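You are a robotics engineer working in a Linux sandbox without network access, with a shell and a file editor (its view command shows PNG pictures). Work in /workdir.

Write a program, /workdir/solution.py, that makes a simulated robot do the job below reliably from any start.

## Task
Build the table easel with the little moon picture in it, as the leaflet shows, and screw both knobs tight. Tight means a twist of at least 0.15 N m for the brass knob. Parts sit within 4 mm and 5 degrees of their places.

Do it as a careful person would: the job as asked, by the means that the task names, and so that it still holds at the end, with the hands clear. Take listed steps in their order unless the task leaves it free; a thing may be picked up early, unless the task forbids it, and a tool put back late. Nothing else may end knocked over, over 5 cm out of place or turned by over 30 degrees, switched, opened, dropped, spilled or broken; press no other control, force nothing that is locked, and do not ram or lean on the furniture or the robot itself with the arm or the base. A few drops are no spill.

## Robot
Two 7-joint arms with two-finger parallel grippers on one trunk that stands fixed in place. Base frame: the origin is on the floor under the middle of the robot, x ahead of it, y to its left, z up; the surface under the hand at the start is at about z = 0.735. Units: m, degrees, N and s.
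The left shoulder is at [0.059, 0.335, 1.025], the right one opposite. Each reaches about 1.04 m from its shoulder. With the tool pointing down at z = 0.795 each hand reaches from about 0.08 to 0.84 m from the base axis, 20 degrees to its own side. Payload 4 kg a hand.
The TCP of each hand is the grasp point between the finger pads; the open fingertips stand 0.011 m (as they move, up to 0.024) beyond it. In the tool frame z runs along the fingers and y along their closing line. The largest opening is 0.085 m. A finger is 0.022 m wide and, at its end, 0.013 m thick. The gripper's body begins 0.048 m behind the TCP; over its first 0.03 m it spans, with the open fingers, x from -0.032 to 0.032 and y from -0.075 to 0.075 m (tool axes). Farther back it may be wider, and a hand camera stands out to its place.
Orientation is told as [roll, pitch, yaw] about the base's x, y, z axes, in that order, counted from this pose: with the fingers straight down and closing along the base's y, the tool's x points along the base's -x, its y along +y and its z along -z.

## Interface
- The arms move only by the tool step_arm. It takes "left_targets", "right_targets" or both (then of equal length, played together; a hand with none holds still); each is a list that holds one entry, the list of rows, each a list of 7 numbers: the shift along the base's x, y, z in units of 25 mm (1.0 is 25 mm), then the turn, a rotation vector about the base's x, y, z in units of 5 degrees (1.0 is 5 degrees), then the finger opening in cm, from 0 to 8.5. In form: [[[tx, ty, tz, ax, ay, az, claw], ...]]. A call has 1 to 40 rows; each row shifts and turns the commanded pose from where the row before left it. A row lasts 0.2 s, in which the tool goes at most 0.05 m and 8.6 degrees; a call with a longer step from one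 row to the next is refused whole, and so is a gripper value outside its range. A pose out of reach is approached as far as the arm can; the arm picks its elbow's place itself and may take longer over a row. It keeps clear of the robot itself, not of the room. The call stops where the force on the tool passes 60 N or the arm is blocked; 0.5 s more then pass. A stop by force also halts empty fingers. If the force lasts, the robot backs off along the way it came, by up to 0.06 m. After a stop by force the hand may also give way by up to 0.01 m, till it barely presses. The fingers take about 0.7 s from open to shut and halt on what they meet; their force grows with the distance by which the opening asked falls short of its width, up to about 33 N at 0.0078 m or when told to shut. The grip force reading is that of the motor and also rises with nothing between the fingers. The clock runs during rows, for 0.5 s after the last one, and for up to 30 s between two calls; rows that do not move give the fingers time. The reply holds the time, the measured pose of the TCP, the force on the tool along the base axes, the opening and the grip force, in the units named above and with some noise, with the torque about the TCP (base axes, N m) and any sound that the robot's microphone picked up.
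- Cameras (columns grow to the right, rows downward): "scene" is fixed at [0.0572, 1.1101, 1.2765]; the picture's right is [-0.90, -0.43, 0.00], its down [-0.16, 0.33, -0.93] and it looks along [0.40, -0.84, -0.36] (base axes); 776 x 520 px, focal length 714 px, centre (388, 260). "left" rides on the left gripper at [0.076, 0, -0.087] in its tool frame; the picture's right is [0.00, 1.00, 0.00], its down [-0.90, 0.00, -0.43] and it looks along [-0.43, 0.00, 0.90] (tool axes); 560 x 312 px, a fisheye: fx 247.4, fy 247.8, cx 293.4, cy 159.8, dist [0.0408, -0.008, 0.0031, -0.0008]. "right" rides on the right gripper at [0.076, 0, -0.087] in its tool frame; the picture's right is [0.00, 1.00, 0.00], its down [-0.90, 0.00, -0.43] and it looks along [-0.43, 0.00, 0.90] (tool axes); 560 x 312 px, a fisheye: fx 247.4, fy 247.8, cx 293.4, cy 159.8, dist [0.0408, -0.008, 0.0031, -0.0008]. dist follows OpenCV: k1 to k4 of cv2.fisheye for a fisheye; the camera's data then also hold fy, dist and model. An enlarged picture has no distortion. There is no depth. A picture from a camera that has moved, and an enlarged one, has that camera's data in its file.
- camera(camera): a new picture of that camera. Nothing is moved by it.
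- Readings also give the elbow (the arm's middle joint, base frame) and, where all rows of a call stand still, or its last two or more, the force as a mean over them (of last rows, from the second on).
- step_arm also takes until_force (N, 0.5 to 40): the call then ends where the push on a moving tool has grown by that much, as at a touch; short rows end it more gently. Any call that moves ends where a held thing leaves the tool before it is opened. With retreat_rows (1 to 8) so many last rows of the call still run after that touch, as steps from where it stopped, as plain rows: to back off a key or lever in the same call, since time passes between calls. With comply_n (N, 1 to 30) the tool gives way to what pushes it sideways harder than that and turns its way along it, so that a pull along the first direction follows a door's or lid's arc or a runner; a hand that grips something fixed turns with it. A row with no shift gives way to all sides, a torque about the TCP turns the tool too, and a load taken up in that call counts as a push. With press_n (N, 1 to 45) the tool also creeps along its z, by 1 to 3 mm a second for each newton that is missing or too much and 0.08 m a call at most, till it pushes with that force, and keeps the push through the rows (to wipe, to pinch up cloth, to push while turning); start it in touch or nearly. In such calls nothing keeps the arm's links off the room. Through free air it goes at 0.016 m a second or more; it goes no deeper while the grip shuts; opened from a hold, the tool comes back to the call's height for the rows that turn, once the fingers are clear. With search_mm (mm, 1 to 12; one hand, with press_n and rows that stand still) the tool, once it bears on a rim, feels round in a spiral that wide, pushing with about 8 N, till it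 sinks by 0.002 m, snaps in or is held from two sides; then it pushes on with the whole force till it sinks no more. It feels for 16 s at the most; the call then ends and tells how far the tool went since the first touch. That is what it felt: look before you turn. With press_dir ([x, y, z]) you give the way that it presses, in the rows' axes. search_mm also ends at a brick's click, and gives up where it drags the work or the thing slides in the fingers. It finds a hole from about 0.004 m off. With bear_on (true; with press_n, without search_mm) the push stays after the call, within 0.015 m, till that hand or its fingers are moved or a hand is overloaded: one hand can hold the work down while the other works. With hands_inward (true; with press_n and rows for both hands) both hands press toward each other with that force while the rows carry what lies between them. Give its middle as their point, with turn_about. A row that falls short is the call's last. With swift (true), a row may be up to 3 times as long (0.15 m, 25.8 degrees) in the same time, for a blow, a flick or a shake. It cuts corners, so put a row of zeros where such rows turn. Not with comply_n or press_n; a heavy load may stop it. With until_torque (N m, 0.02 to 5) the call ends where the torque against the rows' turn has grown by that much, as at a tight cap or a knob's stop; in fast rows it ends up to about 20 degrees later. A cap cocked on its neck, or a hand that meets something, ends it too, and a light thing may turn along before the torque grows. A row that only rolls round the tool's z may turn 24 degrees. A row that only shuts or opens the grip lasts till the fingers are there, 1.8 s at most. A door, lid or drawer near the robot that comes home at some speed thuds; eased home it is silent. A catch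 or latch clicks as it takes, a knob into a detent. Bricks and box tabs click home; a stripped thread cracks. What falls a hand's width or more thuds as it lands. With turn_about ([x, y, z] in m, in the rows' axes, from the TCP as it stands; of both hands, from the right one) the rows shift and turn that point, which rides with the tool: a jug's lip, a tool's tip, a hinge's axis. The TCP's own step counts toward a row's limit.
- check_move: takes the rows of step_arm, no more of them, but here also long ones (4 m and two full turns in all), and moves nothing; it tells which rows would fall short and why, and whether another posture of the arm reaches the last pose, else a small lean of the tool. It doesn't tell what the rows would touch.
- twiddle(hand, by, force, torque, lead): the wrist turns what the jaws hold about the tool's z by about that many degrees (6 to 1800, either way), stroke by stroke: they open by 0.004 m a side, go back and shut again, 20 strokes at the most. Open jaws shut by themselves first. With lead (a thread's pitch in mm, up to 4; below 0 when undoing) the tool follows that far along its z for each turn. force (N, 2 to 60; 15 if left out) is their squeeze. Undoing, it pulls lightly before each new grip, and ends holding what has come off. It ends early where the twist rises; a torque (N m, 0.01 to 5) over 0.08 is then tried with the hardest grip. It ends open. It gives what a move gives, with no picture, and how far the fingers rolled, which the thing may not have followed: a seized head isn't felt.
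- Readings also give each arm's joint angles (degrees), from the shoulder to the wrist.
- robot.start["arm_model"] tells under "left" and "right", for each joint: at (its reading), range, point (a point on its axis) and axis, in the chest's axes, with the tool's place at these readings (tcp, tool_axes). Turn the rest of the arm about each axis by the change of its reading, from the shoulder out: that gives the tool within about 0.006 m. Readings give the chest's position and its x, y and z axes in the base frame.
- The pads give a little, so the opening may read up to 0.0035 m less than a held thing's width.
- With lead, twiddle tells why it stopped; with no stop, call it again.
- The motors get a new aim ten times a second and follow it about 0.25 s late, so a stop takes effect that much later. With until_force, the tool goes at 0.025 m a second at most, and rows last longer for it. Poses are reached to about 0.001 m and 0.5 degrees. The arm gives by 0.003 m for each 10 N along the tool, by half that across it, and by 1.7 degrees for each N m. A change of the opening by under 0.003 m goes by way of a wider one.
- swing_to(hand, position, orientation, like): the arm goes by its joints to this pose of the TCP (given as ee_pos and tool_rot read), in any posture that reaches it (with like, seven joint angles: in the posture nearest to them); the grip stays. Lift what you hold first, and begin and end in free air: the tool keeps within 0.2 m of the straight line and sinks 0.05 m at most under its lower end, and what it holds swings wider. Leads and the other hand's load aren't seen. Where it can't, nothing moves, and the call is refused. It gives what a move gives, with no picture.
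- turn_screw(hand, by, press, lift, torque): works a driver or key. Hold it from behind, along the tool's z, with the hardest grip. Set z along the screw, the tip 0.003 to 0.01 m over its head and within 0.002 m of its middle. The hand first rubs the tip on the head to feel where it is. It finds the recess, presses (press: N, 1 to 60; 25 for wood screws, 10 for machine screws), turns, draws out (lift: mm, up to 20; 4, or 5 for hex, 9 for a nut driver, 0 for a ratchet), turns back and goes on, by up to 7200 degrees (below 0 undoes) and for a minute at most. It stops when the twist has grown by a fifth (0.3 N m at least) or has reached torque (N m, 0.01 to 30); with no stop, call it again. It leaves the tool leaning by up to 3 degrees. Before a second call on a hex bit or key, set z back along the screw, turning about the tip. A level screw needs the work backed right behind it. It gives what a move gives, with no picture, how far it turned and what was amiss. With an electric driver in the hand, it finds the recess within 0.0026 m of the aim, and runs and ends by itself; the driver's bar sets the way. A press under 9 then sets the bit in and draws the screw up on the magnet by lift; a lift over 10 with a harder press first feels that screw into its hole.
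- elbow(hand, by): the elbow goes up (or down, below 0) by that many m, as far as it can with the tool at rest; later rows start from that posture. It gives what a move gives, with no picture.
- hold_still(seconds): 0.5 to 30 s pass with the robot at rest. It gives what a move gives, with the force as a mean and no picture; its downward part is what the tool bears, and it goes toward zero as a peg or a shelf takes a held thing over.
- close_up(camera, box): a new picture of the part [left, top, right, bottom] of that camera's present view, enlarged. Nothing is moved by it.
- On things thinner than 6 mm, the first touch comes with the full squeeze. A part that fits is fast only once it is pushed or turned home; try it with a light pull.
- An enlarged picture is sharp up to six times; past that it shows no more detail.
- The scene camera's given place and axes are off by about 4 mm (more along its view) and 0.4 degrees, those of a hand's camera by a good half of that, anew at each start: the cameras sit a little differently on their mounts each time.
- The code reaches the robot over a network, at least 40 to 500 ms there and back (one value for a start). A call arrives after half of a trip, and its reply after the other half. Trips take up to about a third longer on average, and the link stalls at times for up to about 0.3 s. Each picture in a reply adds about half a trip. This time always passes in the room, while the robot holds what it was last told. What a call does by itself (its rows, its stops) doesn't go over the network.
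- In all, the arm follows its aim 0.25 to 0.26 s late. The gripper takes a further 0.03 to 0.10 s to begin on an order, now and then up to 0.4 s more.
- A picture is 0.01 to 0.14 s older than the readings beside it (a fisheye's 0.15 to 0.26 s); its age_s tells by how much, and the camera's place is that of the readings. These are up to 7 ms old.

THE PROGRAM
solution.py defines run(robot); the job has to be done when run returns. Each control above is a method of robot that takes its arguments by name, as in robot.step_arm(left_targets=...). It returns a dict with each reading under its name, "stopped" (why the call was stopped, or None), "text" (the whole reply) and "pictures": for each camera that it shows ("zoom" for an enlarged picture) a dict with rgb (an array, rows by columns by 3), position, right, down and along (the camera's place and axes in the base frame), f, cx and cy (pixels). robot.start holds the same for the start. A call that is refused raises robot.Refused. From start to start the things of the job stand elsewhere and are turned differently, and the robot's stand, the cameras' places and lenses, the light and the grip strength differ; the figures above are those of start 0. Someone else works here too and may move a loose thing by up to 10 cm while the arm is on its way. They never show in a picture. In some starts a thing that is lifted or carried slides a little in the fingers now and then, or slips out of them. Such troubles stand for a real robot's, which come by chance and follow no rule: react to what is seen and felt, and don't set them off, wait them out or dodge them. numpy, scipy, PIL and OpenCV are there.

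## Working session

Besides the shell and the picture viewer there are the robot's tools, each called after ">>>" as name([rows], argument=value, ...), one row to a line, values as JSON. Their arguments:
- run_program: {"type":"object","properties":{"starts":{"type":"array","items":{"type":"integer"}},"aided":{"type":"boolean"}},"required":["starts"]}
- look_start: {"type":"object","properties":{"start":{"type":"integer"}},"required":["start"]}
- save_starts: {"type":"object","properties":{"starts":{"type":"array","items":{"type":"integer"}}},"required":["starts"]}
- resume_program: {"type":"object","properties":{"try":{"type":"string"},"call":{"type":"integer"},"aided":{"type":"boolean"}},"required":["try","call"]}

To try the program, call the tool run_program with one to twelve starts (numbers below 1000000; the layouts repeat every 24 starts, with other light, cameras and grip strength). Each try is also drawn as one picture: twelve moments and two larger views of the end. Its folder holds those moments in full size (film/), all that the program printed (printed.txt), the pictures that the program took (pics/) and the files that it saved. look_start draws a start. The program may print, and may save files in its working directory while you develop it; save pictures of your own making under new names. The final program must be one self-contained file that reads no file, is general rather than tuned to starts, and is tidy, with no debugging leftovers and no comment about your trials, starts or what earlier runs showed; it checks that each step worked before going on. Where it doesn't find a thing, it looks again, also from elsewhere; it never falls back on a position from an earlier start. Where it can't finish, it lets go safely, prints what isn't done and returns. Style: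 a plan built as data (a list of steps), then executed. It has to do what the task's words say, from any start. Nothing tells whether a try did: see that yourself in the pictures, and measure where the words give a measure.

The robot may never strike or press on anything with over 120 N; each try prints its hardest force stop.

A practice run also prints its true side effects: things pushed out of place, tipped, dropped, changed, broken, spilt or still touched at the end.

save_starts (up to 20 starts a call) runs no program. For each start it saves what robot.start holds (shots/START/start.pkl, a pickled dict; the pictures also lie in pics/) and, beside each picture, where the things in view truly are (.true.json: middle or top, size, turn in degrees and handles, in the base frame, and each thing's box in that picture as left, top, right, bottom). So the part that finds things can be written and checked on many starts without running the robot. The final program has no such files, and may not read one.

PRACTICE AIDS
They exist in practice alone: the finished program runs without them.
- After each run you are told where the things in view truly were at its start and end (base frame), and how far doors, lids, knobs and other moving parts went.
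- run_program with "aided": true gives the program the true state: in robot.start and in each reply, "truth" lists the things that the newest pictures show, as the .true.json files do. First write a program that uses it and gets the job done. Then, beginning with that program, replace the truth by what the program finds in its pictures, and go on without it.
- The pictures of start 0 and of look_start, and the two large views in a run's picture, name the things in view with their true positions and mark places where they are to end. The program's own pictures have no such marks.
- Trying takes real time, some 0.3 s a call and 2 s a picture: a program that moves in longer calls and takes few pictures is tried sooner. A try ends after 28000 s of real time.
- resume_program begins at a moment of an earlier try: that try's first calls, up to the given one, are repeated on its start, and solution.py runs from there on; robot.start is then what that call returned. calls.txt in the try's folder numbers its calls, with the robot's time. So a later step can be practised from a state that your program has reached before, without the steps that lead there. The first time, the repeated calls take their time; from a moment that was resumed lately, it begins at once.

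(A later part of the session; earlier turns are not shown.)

```bash
cd /workdir; cat src/25_vision.py src/30_arms.py
```

```text
# ---------------------------------------------------------------- vision

ENOUGH_EDGES = 0.55
GLARE = 245
ON_TABLE = (20, 20, 0.05, 0.02, 0.02, 15)
COARSE = (12, 8, 5, 3, 2, 1)
FINE = (3, 2, 1.2, 0.8)
MOUNT_SPREAD = np.r_[1.7 * MM, 1.7 * MM, 3 * MM, np.radians((0.2, 0.2, 0.2))]


def twist_pose(twist):
    return frame(twist[:3], rodrigues(twist[3:]))


class View:
    """An enlarged picture. `mount` is its camera's error (shift, turn), shared by all its pictures."""

    def __init__(self, picture, mount, blockers):
        axes = np.array([picture['right'], picture['down'], picture['along']]).T
        self.given = frame(picture['position'], Rotation.from_matrix(axes).as_matrix())
        self.mount, self.blockers = mount, blockers
        self.focal, self.centre = picture['f'], np.array([picture['cx'], picture['cy']]) - 0.5
        self.image = cv2.GaussianBlur(picture['rgb'].astype(np.float32), (0, 0), 0.7)
        pixels = self.image[::8, ::8].reshape(-1, 3)
        colourfulness = np.ptp(pixels, axis=1) / (pixels.max(1) + 1)
        dull = (colourfulness <= np.percentile(colourfulness, 50)) & (pixels.max(1) < GLARE)
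        self.grey = np.median(pixels[dull], axis=0) + 1 if dull.any() else np.full(3, 200.0)

    @property
    def pose(self):
        return self.given @ twist_pose(self.mount)

    def project(self, points):
        local = apply(inverse(self.pose), points)
        return self.focal * local[..., :2] / np.maximum(local[..., 2:], 1e-4) + self.centre

    def pixels_per_mm(self, point):
        return self.focal * MM / max(apply(inverse(self.pose), point)[2], 0.08)

    def shows(self, points, blockers):
        pixels = self.project(points)
        shown = ((pixels > 5) & (pixels < np.array(self.image.shape[1::-1]) - 6)).all(1)
        shown[shown] = ~(self.blockers + blockers).hide(points[shown], self.pose[:3, 3])
        return shown

    def sample(self, pixels):
        """The colours at a two-dimensional array of pixel places."""
        return cv2.remap(self.image, pixels.astype(np.float32), None, cv2.INTER_LINEAR,
                         borderMode=cv2.BORDER_REPLICATE)

    def tint(self, pixels):
        """Hue, saturation and brightness, relative to the grey of the picture; glare counts as very bright."""
        colours = self.sample(pixels)
        colours = colours / self.grey * (1 + (colours.max(2, keepdims=True) > GLARE))
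        return cv2.split(cv2.cvtColor(colours.astype(np.float32), cv2.COLOR_RGB2HSV))

    def edges_near(self, pixels, along, window):
        """How far across its direction each edge really is, and how plainly it shows (0 to 1)."""
        steps = np.arange(-window - 2, window + 2.1, 0.5)
        across = pixels[:, None] + (along[:, ::-1] * (-1, 1))[:, None] * steps[:, None]
        profile = sum(self.sample(across + k * along[:, None]) for k in (-1.5, 0, 1.5)) / 3
        slope = np.linalg.norm(profile[:, 2:] - profile[:, :-2], axis=2) / (profile[:, 1:-1].mean(2) + 60)
        before, here, after = slope[:, :-2], slope[:, 1:-1], slope[:, 2:]
        merit = np.sqrt(here) * np.exp(-(steps[2:-2] / window) ** 2) * ((here >= before) & (here > after))
        best = np.arange(len(pixels)), merit.argmax(1)
        finer = (before - after)[best] / ((before + after - 2 * here)[best] - 1e-9) / 4
        plainness = ((here[best] - 0.025) / 0.075).clip(0, 1) * (merit[best] > 0)
        return steps[2:-2][best[1]] + finer.clip(-1, 1), plainness


def match(shape, pose, view, blockers, window):
    """The edges of a thing in one view: points, directions in the picture, misses and weights."""
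    points, tangents = shape.outline(apply(inverse(pose), view.pose[:3, 3]))
    points, tangents = apply(pose, points), tangents @ pose[:3, :3].T
    shown = view.shows(points, blockers)
    points, pixels = points[shown], view.project(points[shown])
    along = unit(view.project(points + 1e-4 * tangents[shown]) - pixels)
    misses, weights = view.edges_near(pixels, along, window) if len(points) else (np.zeros(0),) * 2
    return points, along, misses, weights


def fit(shape, pose, views, blockers, spread=ON_TABLE, pivot=None, windows=COARSE, calibrate=False):
    """Move a pose till the thing's edges lie on those in the views.

    spread (mm and degrees, in the pivot's axes) tells how far it may be off, windows (mm) how far
    to look for an edge in each round. With calibrate, the cameras' mounts are fitted too.
    """
    pivot = frame(apply(pose, shape.middle)) if pivot is None else pivot
    local, twist = inverse(pivot) @ pose, np.zeros(6)
    mounts = list({id(view.mount): view.mount for view in views}.values()) if calibrate else []
    spread = np.r_[np.multiply(spread[:3], MM), np.radians(spread[3:]), np.tile(MOUNT_SPREAD, len(mounts))]
    for window in windows:
        found = []
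        for view in views:
            width = max(2.0, window * view.pixels_per_mm(apply(pose, shape.middle)))
            points, along, miss, weight = match(shape, pose, view, blockers, width)
            camera = view.pose
            seen, across = apply(inverse(camera), points), along[:, ::-1] * (-1, 1)
            rate = view.focal / seen[:, 2:] * np.c_[across, -(across * seen[:, :2]).sum(1) / seen[:, 2]]
            push = rate @ camera[:3, :3].T @ pivot[:3, :3]
            columns = [push, np.cross(apply(inverse(pivot), points), push)]
            columns += [-np.c_[rate, np.cross(seen, rate)] * (view.mount is mount) for mount in mounts]
            found.append((np.hstack(columns), miss, weight, np.full(len(miss), width)))
        rows, misses, weights, widths = map(np.concatenate, zip(*found))
        step, state = np.zeros(len(spread)), np.concatenate([twist, *mounts])
        for scale in (1.0, 0.5, 0.3, 0.2):
            trust = weights / (1 + ((misses - rows @ step) / np.maximum(widths * scale, 0.5)) ** 2)
            step = np.linalg.solve((rows.T * trust) @ rows + np.diag(spread ** -2.0),
                                   (rows.T * trust) @ misses - state / spread ** 2)
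        for k, unknown in enumerate([twist, *mounts]):
            unknown += step[6 * k:6 * k + 6]
        pose = pivot @ twist_pose(twist) @ local
    return pose


def support(shape, pose, views, blockers, tolerance=0.6):
    """How well the views bear out a pose: the weight of the evidence, and the share of edges found."""
    hits, coloured = [], [0.5]
    for view in views:
        width = max(1.2, tolerance * view.pixels_per_mm(apply(pose, shape.middle)))
        points, _, misses, weights = match(shape, pose, view, blockers, 2 * width)
        if len(points):
            washed_out = (weights < 0.3) & (view.sample(view.project(points)[None])[0, :, 1] > GLARE)
            hits.extend((weights * np.exp(-(misses / width) ** 2 / 2))[~washed_out])
        core = apply(pose, shape.core)
        core = core[view.shows(core, blockers)]
        if shape.colour and len(core):
            coloured.extend(shape.colour(*view.tint(view.project(core)[None]))[0])
    found = sum(hits) * min(1.0, 2 * np.mean(coloured))
    return found - 0.45 * len(hits), found / max(len(hits), 25)


def best_fit(shape, guesses, views, blockers, tolerance=0.6, allowed=lambda pose: True, **options):
    """Of several guesses, the fitted pose that the views bear out best, or None."""
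    poses = list(filter(allowed, (fit(shape, guess, views, blockers, **options) for guess in filter(allowed, guesses))))
    rated = [(*support(shape, pose, views, blockers, tolerance), k) for k, pose in enumerate(poses)]
    borne_out = [(evidence, k) for evidence, share, k in rated if share > ENOUGH_EDGES]
    return poses[max(borne_out)[1]] if borne_out else None


def table_grid(area, cell, height):
    x, y = np.meshgrid(np.arange(*area[0], cell), np.arange(*area[1], cell))
    return np.dstack([x, y, np.full_like(x, TABLE_Z + height)])


def shown_on_grid(view, grid, blockers, every=4):
    coarse = grid[every // 2::every, every // 2::every]
    shown = view.shows(coarse.reshape(-1, 3), blockers).reshape(coarse.shape[:2])
    return cv2.resize(shown.astype(np.float32), grid.shape[1::-1])


def peaks(score, count, apart):
    score = score.copy()
    for _ in range(count):
        _, best, _, (column, row) = cv2.minMaxLoc(score)
        if best > 0.15:
            yield row, column
        cv2.circle(score, (column, row), apart, 0, -1)


def guess_by_outline(shape, rest, views, blockers, area, count=4, cell=0.0025):
    """Poses at which the rim of the thing's top lies on edges in the views."""
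    points = apply(rest, shape.edges[:, 0])
    tangents, one, other = (shape.edges[:, k] @ rest[:3, :3].T for k in (1, 2, 3))
    level = tangents.any(1) & (np.abs(tangents[:, 2]) < 0.3) & (np.maximum(one[:, 2], other[:, 2]) > 0.7)
    rim = level & (points[:, 2] > points[level, 2].max() - 0.007)
    middle = (points[rim].max(0) + points[rim].min(0)) / 2
    grid = table_grid(area, cell, middle[2])
    maps, seen = np.zeros((8, *grid.shape[:2]), np.float32), 0
    for view in views:
        flat, shown = np.log(view.sample(view.project(grid)) + 60), shown_on_grid(view, grid, blockers)
        gx, gy = cv2.Sobel(flat, -1, 1, 0), cv2.Sobel(flat, -1, 0, 1)
        slopes = [np.linalg.norm(gx * np.sin(a) - gy * np.cos(a), axis=2) for a in np.arange(8) * np.pi / 8]
        for k in range(8):
            plain = ((slopes[k] - slopes[k - 4] - 0.15) / 0.6).clip(0, 1).astype(np.float32)
            maps[k] += shown * cv2.GaussianBlur(cv2.dilate(plain, None), (0, 0), 0.8)
        seen = seen + shown
    pad, (rows, columns) = int(0.1 / cell), grid.shape[:2]
    maps = np.pad(maps / np.maximum(seen, 1), ((0, 0), (pad, pad), (pad, pad)))
    yaws, scores = np.arange(0, 360, 5), []
    for yaw in yaws:
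        offsets = np.round(apply(spin(Z, yaw), points[rim] - middle) / cell).astype(int) + pad
        ways = np.round((heading(tangents[rim].T) + yaw) / 22.5).astype(int) % 8
        scores.append(sum(maps[k, j:j + rows, i:i + columns] for (i, j, _), k in zip(offsets, ways)) / len(ways))
    best = yaws[np.argmax(scores, axis=0)]
    return [on_table(*grid[at][:2], best[at] + flip) @ shift(*-middle[:2]) @ rest
            for at in peaks(np.max(scores, axis=0), count, int(0.015 / cell)) for flip in (0, 180)]


def guess_by_colour(shape, rest, views, blockers, area, count=4, cell=0.0025):
    """Poses at which a small round thing lies on a spot of its colour."""
    middle = apply(rest, shape.middle)
    grid = table_grid(area, cell, middle[2])
    shown = [shown_on_grid(view, grid, blockers) for view in views]
    spots = sum(s * shape.colour(*view.tint(view.project(grid))) for s, view in zip(shown, views))
    spots = spots / np.maximum(sum(shown), 1)
    score = cv2.GaussianBlur(spots, (0, 0), 0.006 / cell) - cv2.GaussianBlur(spots, (0, 0), 0.02 / cell)
    return [on_table(*grid[at][:2], turn) @ shift(2 * MM) @ shift(*-middle[:2]) @ rest
            for at in peaks(score, count, int(0.02 / cell)) for turn in (0, 120, 240)]


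def search(shape, views, blockers, area, tolerance=0.6):
    """The pose of a thing that rests somewhere on the table, or None."""
    guess, windows = (guess_by_colour, (4, 3, 2, 1)) if shape is KNOB else (guess_by_outline, COARSE)
    top, where = shape.top
    guesses = [pose @ inverse(where) for pose in guess(top, shape.rest @ where, views, blockers, area)]
    return best_fit(shape, guesses, views, blockers, tolerance,
                    lambda pose: shape.boxes.at(pose).gap(blockers) > -6 * MM, windows=windows)


def clutter(views, known, area, cell=0.005, coarse=4):
    """Columns that hold all the colourful things on the table which are not among the known ones."""
    grid = table_grid(area, cell, 0)
    heights, verdicts = np.zeros(grid.shape[:2], np.float32), []
    for view in views:
        hue, saturation, brightness = view.tint(view.project(grid))
        colourful = (saturation > 0.25) & (brightness > 0.5) & ((hue < 185) | (hue > 260))
        colourful = cv2.dilate(cv2.erode(colourful.astype(np.float32), np.ones((2, 2))), None)
        verdicts.append((2 * colourful - 1) * (shown_on_grid(view, grid, known.grown(0.008), 1) > 0.5))
    standing = np.ones(grid.shape[:2], bool)
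    for height in np.arange(0.01, 0.14, 0.01):
        votes = []
        for view, verdict in zip(views, verdicts):
            eye = view.pose[:3, 3]
            behind = eye + (grid - eye) * (eye[2] - TABLE_Z) / (eye[2] - TABLE_Z - height)
            places = (behind - grid[0, 0])[..., :2] / cell
            votes.append(cv2.remap(verdict, places.astype(np.float32), None, cv2.INTER_NEAREST))
        filled = (np.min(votes, axis=0) >= 0) & (np.sum(votes, axis=0) >= 2)
        heights[filled & standing] = height + 0.01
        standing &= cv2.dilate(filled.astype(np.uint8), np.ones((5, 5))) > 0
    tops = cv2.dilate(heights, np.ones((coarse, coarse)), anchor=(0, 0))[::coarse, ::coarse]
    middles = grid[::coarse, ::coarse][tops > 0] + (coarse - 1) * cell / 2 * (X + Y)
    return Boxes([frame(middle) for middle in middles],
                 [(coarse * cell / 2, coarse * cell / 2, top) for top in tops[tops > 0]])


# ---------------------------------------------------------------- arms

DOWN = frame(axes=np.diag([-1.0, 1.0, -1.0]))
HAND_CAMERA = frame((0.076, 0, -0.087), np.array([Y, unit(np.array([-0.9026, 0, -0.4306])),
                                                  unit(np.array([-0.4306, 0, 0.9026]))]).T)
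SIGHT_LINE = 11.5
OPEN = 0.085
WRIST_BACK = 0.31
UPPER_ARM, FOREARM = 0.421, 0.314
ARM_REACH = 0.727
MOST_DROOP, LEAST_DROOP = 28, 15
GIVE = np.array([0.15, 0.15, 0.3]) * MM
EASY_JOINTS = np.array([(-100, 100), (-35, 90), (-100, 100), (4, 136), (-145, 145), (18, 114), (-168, 168)])
EASY_POSTURE = np.array([0.0, 5.0, 5.0, 100.0, -10.0, 55.0, 10.0])
HAND_BODY = Boxes.spans((-31, 31, -42, 42, -100, -47), (-20, 20, -74, 74, -96, -31),
                        (-37, 37, -37, 37, -240, -100), (-44, 44, -44, 44, -355, -240),
                        (-53, -28, -15, 15, -121, -82), (30, 78, -48, 48, -169, -139))
CAMERA_BODY = Boxes.spans((62, 101, -15, 15, -116, -81), (30, 70, -8, 8, -126, -100))


def fingertip(width):
    """How far the fingertips stand beyond the TCP at this opening."""
    return np.interp(width, (0, 0.014, 0.028, 0.043, 0.06, 0.075, 0.085),
                     (0.024, 0.0239, 0.0231, 0.0215, 0.0185, 0.0145, 0.011))


def finger_boxes(width):
    half, tip = width / 2 / MM, fingertip(width) / MM
    return Boxes.join(Boxes.spans((-11, 11, side * half, side * (half + 13), tip - 39, tip),
                                  (-14, 14, side * (half + 1), side * (half + 31), tip - 54, tip - 39),
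                                  (-19, 19, side * min(half, 20), side * (half + 14), -60, tip - 50))
                      for side in (-1, 1))


def hand_boxes(width):
    return (HAND_BODY + CAMERA_BODY).grown(2 * MM) + finger_boxes(width)


def viewpoint(target, away, azimuth, lean, yaw):
    """The tool's pose at which its camera looks at a point, leaning from straight down toward an azimuth."""
    sight = spin(Z, azimuth) @ spin(Y, -lean) @ spin(Z, yaw - azimuth)
    axes = (sight @ spin(Y, SIGHT_LINE) @ DOWN)[:3, :3]
    return frame(target + away * sight[:3, 2] - axes @ HAND_CAMERA[:3, 3], axes)


def swing_twist(pose):
    """Split a tool's orientation into its lean from straight down and its turn about itself."""
    axis = cross(-Z, pose[:3, 2])
    swing = unit(axis) * np.arctan2(np.linalg.norm(axis), -pose[2, 2])
    return swing, heading(-rodrigues(-swing) @ pose[:3, 0])


def glide(start, end, long_way=False, step=0.04, angle=8.0):
    """The poses, one row apart, of a straight move; the hand may turn the long way round."""
    (swing0, twist0), (swing1, twist1) = swing_twist(start), swing_twist(end)
    twist = wrap(twist1 - twist0)
    if long_way:
        twist -= np.copysign(360.0, twist)

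    def pose_at(t):
        axes = rodrigues(swing0 + t * (swing1 - swing0)) @ (spin(Z, twist0 + t * twist) @ DOWN)[:3, :3]
        return frame(start[:3, 3] + t * (end[:3, 3] - start[:3, 3]), axes)

    rate = max(angle_between(pose_at(t), pose_at(t + 0.02)) for t in (0.0, 0.49, 0.98)) / 0.02
    count = int(np.ceil(max(distance(start, end) / step, rate / angle, 1)))
    return [pose_at(k / count) for k in range(1, count + 1)]


class Arm:
    """One arm: its readings, and a model that tells how it will follow a path."""

    def __init__(self, name, start):
        self.name = name
        self.side = 1 if name == 'left' else -1
        model = start['arm_model'][name]
        chest = frame(start['chest position'], np.array(start['chest axes']).T)
        self.zero = np.array(model['at'])
        self.limits = np.array(model['range']) + (2, -2)
        self.points = apply(chest, model['point'])
        self.axes = unit(np.array(model['axis']) @ chest[:3, :3].T)
        self.tool = chest @ frame(model['tcp'], Rotation.from_matrix(np.array(model['tool_axes']).T).as_matrix())
        self.screws = np.zeros((7, 4, 4))
        self.screws[:, :3, :3] = cross(np.eye(3), self.axes[:, None])
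        self.screws[:, :3, 3] = cross(self.points, self.axes)
        self.shoulder = self.points[1]
        self.claw, self.mount, self.park, self.posture, self.stance = OPEN, np.zeros(6), None, EASY_POSTURE, 0.0
        self.read(start)
        self.aim, self.samples = self.pose, 1

    def read(self, reply):
        axes = Rotation.from_euler('xyz', reply[f'{self.name}_tool_rot'], degrees=True).as_matrix()
        self.pose = frame(reply[f'{self.name}_ee_pos'], axes) @ DOWN
        self.joints = np.array(reply[f'{self.name}_joint angles'], float)
        self.width = reply[f'{self.name}_gripper_width']
        self.force = np.array(reply[f'{self.name}_ft_force'], float)
        self.torque = np.array(reply[f'{self.name}_wrist_torque'], float)

    @property
    def wrist(self):
        """The angle of the last joint, counted about the tool's z."""
        return self.joints[6] * np.sign(self.axes[6] @ self.tool[:3, 2])

    def arrived(self, aim):
        """Keep track of the commanded pose, around which the tool comes to rest a little at random."""
        load = self.force @ self.pose[:3, :3] * (np.linalg.norm(self.force) > 2.5)
        unloaded = self.pose @ shift(*-GIVE * load)
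        if aim is None or distance(aim, unloaded) > 3 * MM or angle_between(aim, unloaded) > 1.5:
            self.aim, self.samples = unloaded, 1
        else:
            self.samples = min(self.samples + 1, 4)
            turn = rotation_vector(unloaded @ inverse(aim)) * (angle_between(aim, self.aim) > 0.01)
            self.aim = frame(aim[:3, 3] + (unloaded - aim)[:3, 3] / self.samples,
                             rodrigues(turn / self.samples) @ aim[:3, :3])

    def forward(self, joints):
        """The tool's pose, and each joint's axis and place."""
        angles = np.radians(joints - self.zero)[:, None, None]
        turns = np.eye(4) + np.sin(angles) * self.screws + (1 - np.cos(angles)) * (self.screws @ self.screws)
        chain = np.array(list(itertools.accumulate(turns, np.matmul)))
        axes, points = ((chain[:, :3, :3] @ part[..., None])[..., 0] for part in (self.axes, self.points))
        return chain[-1] @ self.tool, axes, points + chain[:, :3, 3]

    def step(self, joints, goal, spare=0.0):
        """The least change of the joints that takes the tool to a pose nearby, plus a swing of the elbow."""
        for share in (0.5, 1.0, 1.0):
            pose, axes, points = self.forward(joints)
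            error = np.r_[goal[:3, 3] - pose[:3, 3], cv2.Rodrigues(goal[:3, :3] @ pose[:3, :3].T)[0].ravel()]
            jacobian = np.hstack([cross(axes, pose[:3, 3] - points), axes]).T
            joints = joints + spare + np.degrees(np.linalg.solve(jacobian @ jacobian.T + 1e-4 * np.eye(6),
                                                                 error * share) @ jacobian)
            spare = 0.0
        return joints

    def droop(self, joints):
        """How far the elbow is turned from its highest place about the line from shoulder to wrist."""
        points = self.forward(joints)[2]
        along, elbow = unit(points[5] - self.shoulder), points[3] - self.shoulder
        level = unit(cross(along, Z))
        return heading((elbow @ cross(level, along), elbow @ level))

    def has_sunk(self, joints):
        """Whether the elbow is to be raised; it is not while the arm works in a stance with a low elbow."""
        return not self.stance and abs(self.droop(joints)) > MOST_DROOP

    def lifted(self, joints):
        """The joint angles after the elbow has been raised with the tool at rest."""
        goal = self.forward(joints)[0]
        for _ in range(20):
            _, axes, points = self.forward(joints)
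            spare = 8 * np.linalg.svd(np.hstack([cross(axes, goal[:3, 3] - points), axes]).T)[2][-1]
            joints = self.step(joints, goal, min(spare, -spare, key=lambda way: abs(self.droop(joints + way))))
            if abs(self.droop(joints)) < LEAST_DROOP:
                break
        return joints

    def follow(self, joints, path, limits=EASY_JOINTS):
        """The joint angles along a path, or None where the arm would not get through it within the limits."""
        track = []
        for goal in path:
            before, joints = joints, self.step(joints, goal)
            if self.slack(goal) < 0 or np.abs(joints - before).max() > 35:
                return None
            if self.has_sunk(joints):
                joints = self.lifted(joints)
            if ((joints < np.minimum(limits[:, 0], before)) | (joints > np.maximum(limits[:, 1], before))).any():
                return None
            track.append(joints)
        return track

    def bends(self, pose):
        """The sizes of the last four joint angles at a pose within reach, in the arm's present stance."""
        tool = pose[:3, 2]
        reach = pose[:3, 3] - WRIST_BACK * tool - self.shoulder
        length = np.linalg.norm(reach)
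        level = rodrigues(np.radians(self.stance) * reach / length) @ unit(cross(Z, reach))
        at_elbow = np.arccos(np.clip((length ** 2 - UPPER_ARM ** 2 - FOREARM ** 2) / (2 * UPPER_ARM * FOREARM), -1, 1))
        at_wrist = np.arctan2(UPPER_ARM * np.sin(at_elbow), FOREARM + UPPER_ARM * np.cos(at_elbow))
        forearm = rodrigues(level * at_wrist) @ reach / length
        hinge = unit(cross(forearm, tool))
        return np.abs([np.degrees(at_elbow), heading((hinge @ level, -tool @ level)),
                       np.degrees(np.arccos(np.clip(forearm @ tool, -1, 1))),
                       heading((-hinge @ pose[:3, 1], -hinge @ pose[:3, 0]))])

    def strain(self, pose):
        """A cost for poses near the ends of the joints' ranges or of the reach; infinite beyond them."""
        slack = self.slack(pose)
        if slack < 0.004:
            return np.inf
        bends = self.bends(pose)
        spare = np.minimum(bends - EASY_JOINTS[3:, 0], EASY_JOINTS[3:, 1] - bends)
        if spare.min() < 2:
            return np.inf
        return 0.004 / (slack + 0.01) + (1.5 / (spare[1:] + 3)).sum() + 0.15 * (1 + pose[2, 2])

    def slack(self, pose):
        """How much farther from the shoulder the wrist could go than it is at this pose."""
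        return ARM_REACH - np.linalg.norm(pose[:3, 3] - WRIST_BACK * pose[:3, 2] - self.shoulder)

    def within_reach(self, pose):
        """The pose, drawn toward the shoulder if it is out of reach."""
        inward = unit((self.shoulder - pose[:3, 3] + WRIST_BACK * pose[:3, 2]) * (1, 1, 0))
        return shift(*inward * 1.5 * max(0.0, 0.01 - self.slack(pose))) @ pose

    def link_boxes(self, joints):
        points = self.forward(joints)[2]
        poses, halves = [], []
        for a, b in ((points[1], points[3]), (points[3], points[5])):
            along = unit(b - a)
            across = unit(cross(along, Z + 0.01 * X))
            poses.append(frame((a + b) / 2, np.array([across, cross(along, across), along]).T))
            halves.append((0.046, 0.046, np.linalg.norm(b - a) / 2 + 0.04))
        return Boxes(poses, halves)

    def boxes(self):
        return hand_boxes(self.width).at(self.pose) + self.link_boxes(self.joints)

    def rows(self, path):
        """The rows of step_arm that lead from the commanded pose along a path."""
        rows = []
        for before, after in zip([self.aim, *path], path):
            move = (after[:3, 3] - before[:3, 3]) / 0.025
            turn = np.degrees(rotation_vector(after @ inverse(before))) / 5
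            rows.append([float(v) for v in (*move, *turn, self.claw * 100)])
        return rows
```

```bash
cd /workdir; cat src/40_workplace.py
```

```text
# ---------------------------------------------------------------- the workplace

WIDE = [143, 0, 443, 200]
MARGIN = 0.012


class Part:
    """A part of the job. Its pose is kept relative to what carries it: a hand, a part, or nothing."""

    def __init__(self, shape, pose, carrier=None):
        self.shape, self.place, self.origin, self.lost, self.tight = shape, None, None, False, False
        self.put(pose, carrier)

    def put(self, pose, carrier):
        self.carrier, self.local = carrier, inverse(carrier.pose) @ pose if carrier else pose

    @property
    def pose(self):
        return self.carrier.pose @ self.local if self.carrier else self.local

    @pose.setter
    def pose(self, pose):
        self.put(pose, self.carrier)

    @property
    def middle(self):
        return apply(self.pose, self.shape.middle)

    def boxes(self):
        return self.shape.boxes.at(self.pose)

    def rides(self, thing):
        return thing in (self, self.carrier) or (isinstance(self.carrier, Part) and self.carrier.rides(thing))


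class Workplace:
    """The robot, and what it knows of the table and the parts."""

    def __init__(self, robot):
        self.robot = robot
        self.arms = [Arm(name, robot.start) for name in ('left', 'right')]
        self.parts, self.views, self.gripped, self.holder_home = [], [], {}, None
        self.edge, self.leaflet, self.room = None, Boxes(), Boxes.spans((130, 1000, -900, 900, 0, 900))

    # What is where.

    def all(self, shape):
        return [part for part in self.parts if part.shape is shape]

    def one(self, shape):
        return self.all(shape)[0]

    def loose(self):
        """The parts that lie about on the table and could be set aside."""
        return [part for part in self.parts if part.carrier is None and part.shape not in (BASE, PICTURE)]

    @contextmanager
    def without(self, parts):
        """Plan as if these parts were not there."""
        everything = self.parts
        self.parts = [part for part in everything if not any(map(part.rides, parts))]
        try:
            yield
        finally:
            self.parts = everything

    def held(self, arm):
        return next((part for part in self.parts if part.carrier is arm), None)

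    def arm_at(self, y):
        return self.arms[0 if y >= 0 else 1]

    def other(self, arm):
        return self.arms[arm is self.arms[0]]

    def solids(self, *without):
        """The boxes of the parts, but for the given things and all that they carry."""
        return Boxes.join(part.boxes() for part in self.parts if not any(map(part.rides, without)))

    def load(self, thing):
        """The boxes of all the parts that move with a hand or a part, in its own frame."""
        return Boxes.join(part.boxes() for part in self.parts if part.rides(thing)).at(inverse(thing.pose))

    def obstacles(self, arm, *without):
        return self.room + self.other(arm).boxes() + self.solids(arm, *without)

    def mounted(self, part):
        return [other for other in self.parts if other.carrier is part and other.place is not None]

    def whole(self, part):
        """A part as it shows: with all that is mounted on it, or as thin as the fingers squeeze it."""
        if part.shape is PICTURE and part.carrier in self.arms:
            return picture_shape(part.carrier.width / MM, moon_radii=())
        riders = [(other.shape, other.local) for other in self.mounted(part)]
        return part.shape.carrying(riders) if riders else part.shape

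    def screens(self, part):
        """What may hide a part from a camera."""
        return Boxes.join(other.shape.inner.at(other.pose) for other in self.parts
                          if other not in (part, *self.mounted(part)) and not other.lost) + self.leaflet

    @property
    def area(self):
        return (self.edge - 0.01, self.edge + 0.44), (-0.66, 0.66)

    # Moving.

    def order(self, mover, control, aim=None, **arguments):
        """Call a control that moves an arm, take in the readings and notice what has left the fingers."""
        try:
            reply = getattr(self.robot, control)(**arguments)
        except self.robot.Refused as refusal:
            raise Trouble(f'the robot refused: {refusal}') from refusal
        for arm in self.arms:
            arm.read(reply)
        mover.arrived(None if reply['stopped'] else aim)
        for arm, width in list(self.gripped.items()):
            if arm.width < max(width - 3.5 * MM, width / 2) or 'left the tool' in (reply['stopped'] or ''):
                part = self.let_go(arm)
                part.pose, part.lost = part.origin[0], True
                raise Trouble(f'the {part.shape.name} slipped out of the fingers')
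        return reply

    def let_go(self, arm, carrier=None):
        part = self.held(arm)
        part.put(part.pose, carrier)
        self.gripped.pop(arm, None)
        return part

    def drive(self, arm, path, rest=1, **options):
        """Follow a path; returns why the arm was stopped, if it was."""
        path = path + path[-1:] * rest
        for leg in (path[k:k + 40] for k in range(0, len(path), 40)):
            aim = None if {'press_n', 'comply_n'} & set(options) else leg[-1]
            reply = self.order(arm, 'step_arm', aim, **{f'{arm.name}_targets': [arm.rows(leg)]}, **options)
            if reply['stopped']:
                return reply['stopped']
        return None

    def set_claw(self, arm, opening):
        if abs(opening - arm.claw) > 3 * MM:
            arm.claw = opening
            self.drive(arm, [arm.aim], rest=0)

    def settle(self, arm, goal, pace=0.015):
        """Go straight to a pose nearby, and again if the tool has come to rest too far from it."""
        for _ in range(4):
            if self.drive(arm, glide(arm.aim, goal, step=pace, angle=4)):
                raise Trouble(f'the {arm.name} arm was stopped')
            if distance(arm.pose, goal) < 1.2 * MM and angle_between(arm.pose, goal) < 0.45:
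                break

    def feel(self, arm, goal, force, pace=0.005, **options):
        """Shift toward a pose, without turning, till the push grows by `force`; returns the way that is left."""
        start, end = arm.aim[:3, 3], goal[:3, 3]
        path = np.linspace(start, end, 2 + int(np.linalg.norm(end - start) / pace))[1:]
        stopped = self.drive(arm, [frame(point, arm.aim[:3, :3]) for point in path], rest=0, until_force=force, **options)
        return (end - arm.pose[:3, 3]) @ unit(end - start) if stopped else 0.0

    def go(self, arm, goal):
        """Go to a pose by a clear way."""
        found = self.way(arm, goal)
        if found is None:
            raise Trouble(f'the {arm.name} arm has no clear way')
        self.travel(arm, found[0])

    def way(self, arm, goal):
        moving, obstacles = hand_boxes(arm.width) + self.load(arm), self.obstacles(arm)
        return route(arm, arm.aim, arm.joints, goal, moving, obstacles) or detour(arm, goal, moving, obstacles)

    def travel(self, arm, path):
        """Follow a free path, raising the elbow wherever it has sunk."""
        while path:
            track = itertools.accumulate(path, arm.step, initial=arm.joints)
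            count = next((k for k, joints in enumerate(track) if k and arm.has_sunk(joints)), None)
            leg, path = path[:count], path[count or len(path):]
            if self.drive(arm, leg) or distance(arm.pose, leg[-1]) > 0.012:
                raise Trouble(f'the {arm.name} arm did not get through')
            if count:
                self.order(arm, 'elbow', arm.aim, hand=arm.name, by=0.4)

    def rise(self, arm, height):
        """Draw a hand straight up to a height, gently, whatever the posture of its arm."""
        if height > arm.pose[2, 3]:
            self.feel(arm, arm.within_reach(shift(z=height - arm.pose[2, 3]) @ arm.pose), 8)
        if arm.pose[2, 3] < height - 0.04:
            raise Trouble(f'the {arm.name} arm cannot get clear')

    def park(self, arm):
        """Bring an empty hand to its place over the table, in the arm's usual posture."""
        def parked():
            return distance(arm.pose, arm.park) < 0.01 and angle_between(arm.pose, arm.park) < 3

        if not parked():
            found = self.way(arm, arm.park)
            if found:
                self.travel(arm, found[0])
            else:
                self.rise(arm, arm.park[2, 3] + 0.04)
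        self.set_claw(arm, OPEN)
        arm.stance = 0.0
        if not parked() or np.abs(arm.joints - arm.posture).max() > 30:
            turn = Rotation.from_matrix((arm.park @ DOWN)[:3, :3]).as_euler('xyz', degrees=True)
            self.order(arm, 'swing_to', hand=arm.name, position=arm.park[:3, 3].tolist(), orientation=turn.tolist(),
                       like=EASY_POSTURE.tolist())
            arm.posture = arm.joints

    def lower_elbow(self, arm):
        """Take the other stance, in which the wrist can reach poses that it cannot with the elbow high."""
        self.order(arm, 'elbow', arm.aim, hand=arm.name, by=-0.07)
        arm.stance = arm.droop(arm.joints)

    # Seeing.

    def picture(self, arm, subjects=()):
        """An enlarged picture of these parts, or a wide one."""
        box = WIDE
        if subjects:
            lens = self.robot.start['pictures'][arm.name]
            rays = unit(apply(inverse(arm.pose @ HAND_CAMERA), self.corners(subjects)))
            pixels = lens['f'] * unit(rays[:, :2]) * np.arccos(rays[:, 2:]) + (lens['cx'], lens['cy'])
            middle = ((pixels.max(0) + pixels.min(0)) / 2).clip((190, 45), (400, 265))
            half = (np.ptp(pixels, axis=0) / 2).clip(45, 150)
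            box = np.r_[middle - half, middle + half].clip(0, (560, 312, 560, 312)).astype(int).tolist()
        own, other = (HAND_BODY + finger_boxes(arm.width)).at(arm.pose), self.other(arm)
        blockers = own + (HAND_BODY + CAMERA_BODY + finger_boxes(other.width)).at(other.pose)
        zoom = self.robot.close_up(camera=arm.name, box=box)['pictures']['zoom']
        return View(zoom, arm.mount, blockers + other.link_boxes(other.joints))

    def corners(self, parts):
        return Boxes.join(self.whole(part).boxes.at(part.pose) for part in parts).grown(0.012).corners().reshape(-1, 3)

    def aim(self, arm, subjects, away, leans, merit=lambda sight: 0.0, like=None, keep_off=Boxes(), aside=-0.1):
        """Bring a camera to where it sees the parts well, if there is such a place; `merit` rates a line of sight."""
        corners = self.corners(subjects)
        target, like = (corners.max(0) + corners.min(0)) / 2, arm.pose if like is None else like
        shapes = [(self.whole(part), part.pose, self.screens(part) + self.other(arm).boxes()) for part in subjects]
        obstacles, options = self.obstacles(arm) + keep_off, []
        for lean, azimuth in itertools.product(leans, range(0, 360, 20)):
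            eye = (viewpoint(target, away, azimuth, lean, 0) @ HAND_CAMERA)[:3, 3]
            seen = [1 - screen.hide(apply(pose, shape.outline(apply(inverse(pose), eye))[0]), eye).mean()
                    for shape, pose, screen in shapes]
            worth = seen[0] + np.mean(seen) + merit(unit(target - eye))
            for yaw, more in itertools.product(range(0, 360, 30), (0, 0.07)):
                pose = viewpoint(target, away + more, azimuth, lean, yaw)
                if arm.side * (apply(pose, -WRIST_BACK * Z) - target)[1] > aside:
                    options.append((angle_between(pose, like) / 400 + arm.strain(pose) + 5 * more - worth, pose))
        hand = hand_boxes(OPEN)
        clear = (pose for cost, pose in sorted(options, key=lambda option: option[0])
                 if cost < np.inf and hand.at(pose).gap(obstacles) > 0.025)
        found = first(route(arm, arm.aim, arm.joints, pose, hand, obstacles) for pose in itertools.islice(clear, 60))
        if found:
            self.set_claw(arm, OPEN)
            self.travel(arm, found[0])

    def refit(self, part, views, spread=ON_TABLE, pivot=None, nudges=(np.eye(4),), windows=COARSE):
        """Correct a part's pose from the views; False if it is not about where it was thought to be."""
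        pivot = frame(part.middle) if pivot is None else pivot
        guesses = [pivot @ nudge @ inverse(pivot) @ part.pose for nudge in nudges]
        pose = best_fit(self.whole(part), guesses, views, self.screens(part), 1.5 if self.mounted(part) else 0.8,
                        spread=spread, pivot=pivot, windows=windows)
        if pose is not None:
            part.pose = pose
        return pose is not None


# ---------------------------------------------------------------- planning

def rehearse(arm, joints, path, moving, obstacles, margin, limits=EASY_JOINTS):
    """The joint angles at the end of a path, or None if the arm would not get through it clear."""
    if any(moving.at(pose).gap(obstacles, 0.02) < margin for pose in path):
        return None
    track = arm.follow(joints, path, limits)
    if track is None or any(arm.link_boxes(step).gap(obstacles, 0.02) < 0.005 for step in track[::-2]):
        return None
    return track[-1]


def margin_between(start, goal, moving, obstacles):
    """The clearance to keep on the way: the usual one, unless one end of the way has less."""
    return min(MARGIN, *(moving.at(pose).gap(obstacles) - MM for pose in (start, goal)))


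def route(arm, start, joints, goal, moving, obstacles):
    """A plain, clear path from one pose to another, with the joint angles at its end, or None."""
    def raised(pose, height):
        return arm.within_reach(shift(z=max(0.0, height - pose[2, 3])) @ pose)

    def upright(pose):
        return arm.within_reach(frame(pose[:3, 3], (spin(Z, swing_twist(pose)[1]) @ DOWN)[:3, :3]))

    if moving.at(goal).gap(obstacles) < 0 or arm.slack(goal) < 0:
        return None
    margin, top = margin_between(start, goal, moving, obstacles), max(start[2, 3], goal[2, 3])
    ways = [[goal]] + [[raised(start, top + more), raised(goal, top + more), goal] for more in (0, 0.022, 0.06, 0.12)]
    for height in (max(top + 0.05, 0.95), 1.1):
        up, over = raised(start, height), raised(goal, height)
        ways.append([up, upright(up), upright(over), over, goal])
    for long_way, way in itertools.product((False, True), ways):
        path = []
        for a, b in zip([start, *way], way):
            if distance(a, b) > MM or angle_between(a, b) > 0.5 or b is goal:
                path += path[-1:] + glide(a, b, long_way and abs(wrap(swing_twist(a)[1] - swing_twist(b)[1])) > 1)
        end = rehearse(arm, joints, path, moving, obstacles, margin)
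        if end is not None:
            return path, end
    return None


def detour(arm, goal, moving, obstacles, tries=500):
    """A clear path by way of random poses, using the joints' whole range; or None."""
    if moving.at(goal).gap(obstacles) < 0 or arm.slack(goal) < 0:
        return None
    dice, margin = np.random.default_rng(0), margin_between(arm.aim, goal, moving, obstacles)
    reached = [([arm.aim], arm.joints)]
    for _ in range(tries):
        path, joints = reached[int(len(reached) * dice.random() ** 2)]
        swing, twist = swing_twist(path[-1])
        axes = rodrigues(swing * dice.random() ** 0.5) @ (spin(Z, twist + dice.normal(0, 50)) @ DOWN)[:3, :3]
        around = (path[-1] if dice.random() < 0.7 else goal)[:3, 3]
        leg = glide(path[-1], frame(around + dice.normal((0, 0.02 * arm.side, 0.06), 0.06), axes))
        joints = rehearse(arm, joints, leg, moving, obstacles, margin, arm.limits)
        if joints is not None:
            reached.append((path + leg + leg[-1:], joints))
            for long_way in (False, True):
                rest = glide(leg[-1], goal, long_way)
                end = rehearse(arm, joints, rest, moving, obstacles, margin, arm.limits)
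                if end is not None:
                    return reached[-1][0][1:] + rest, end
    return None
```

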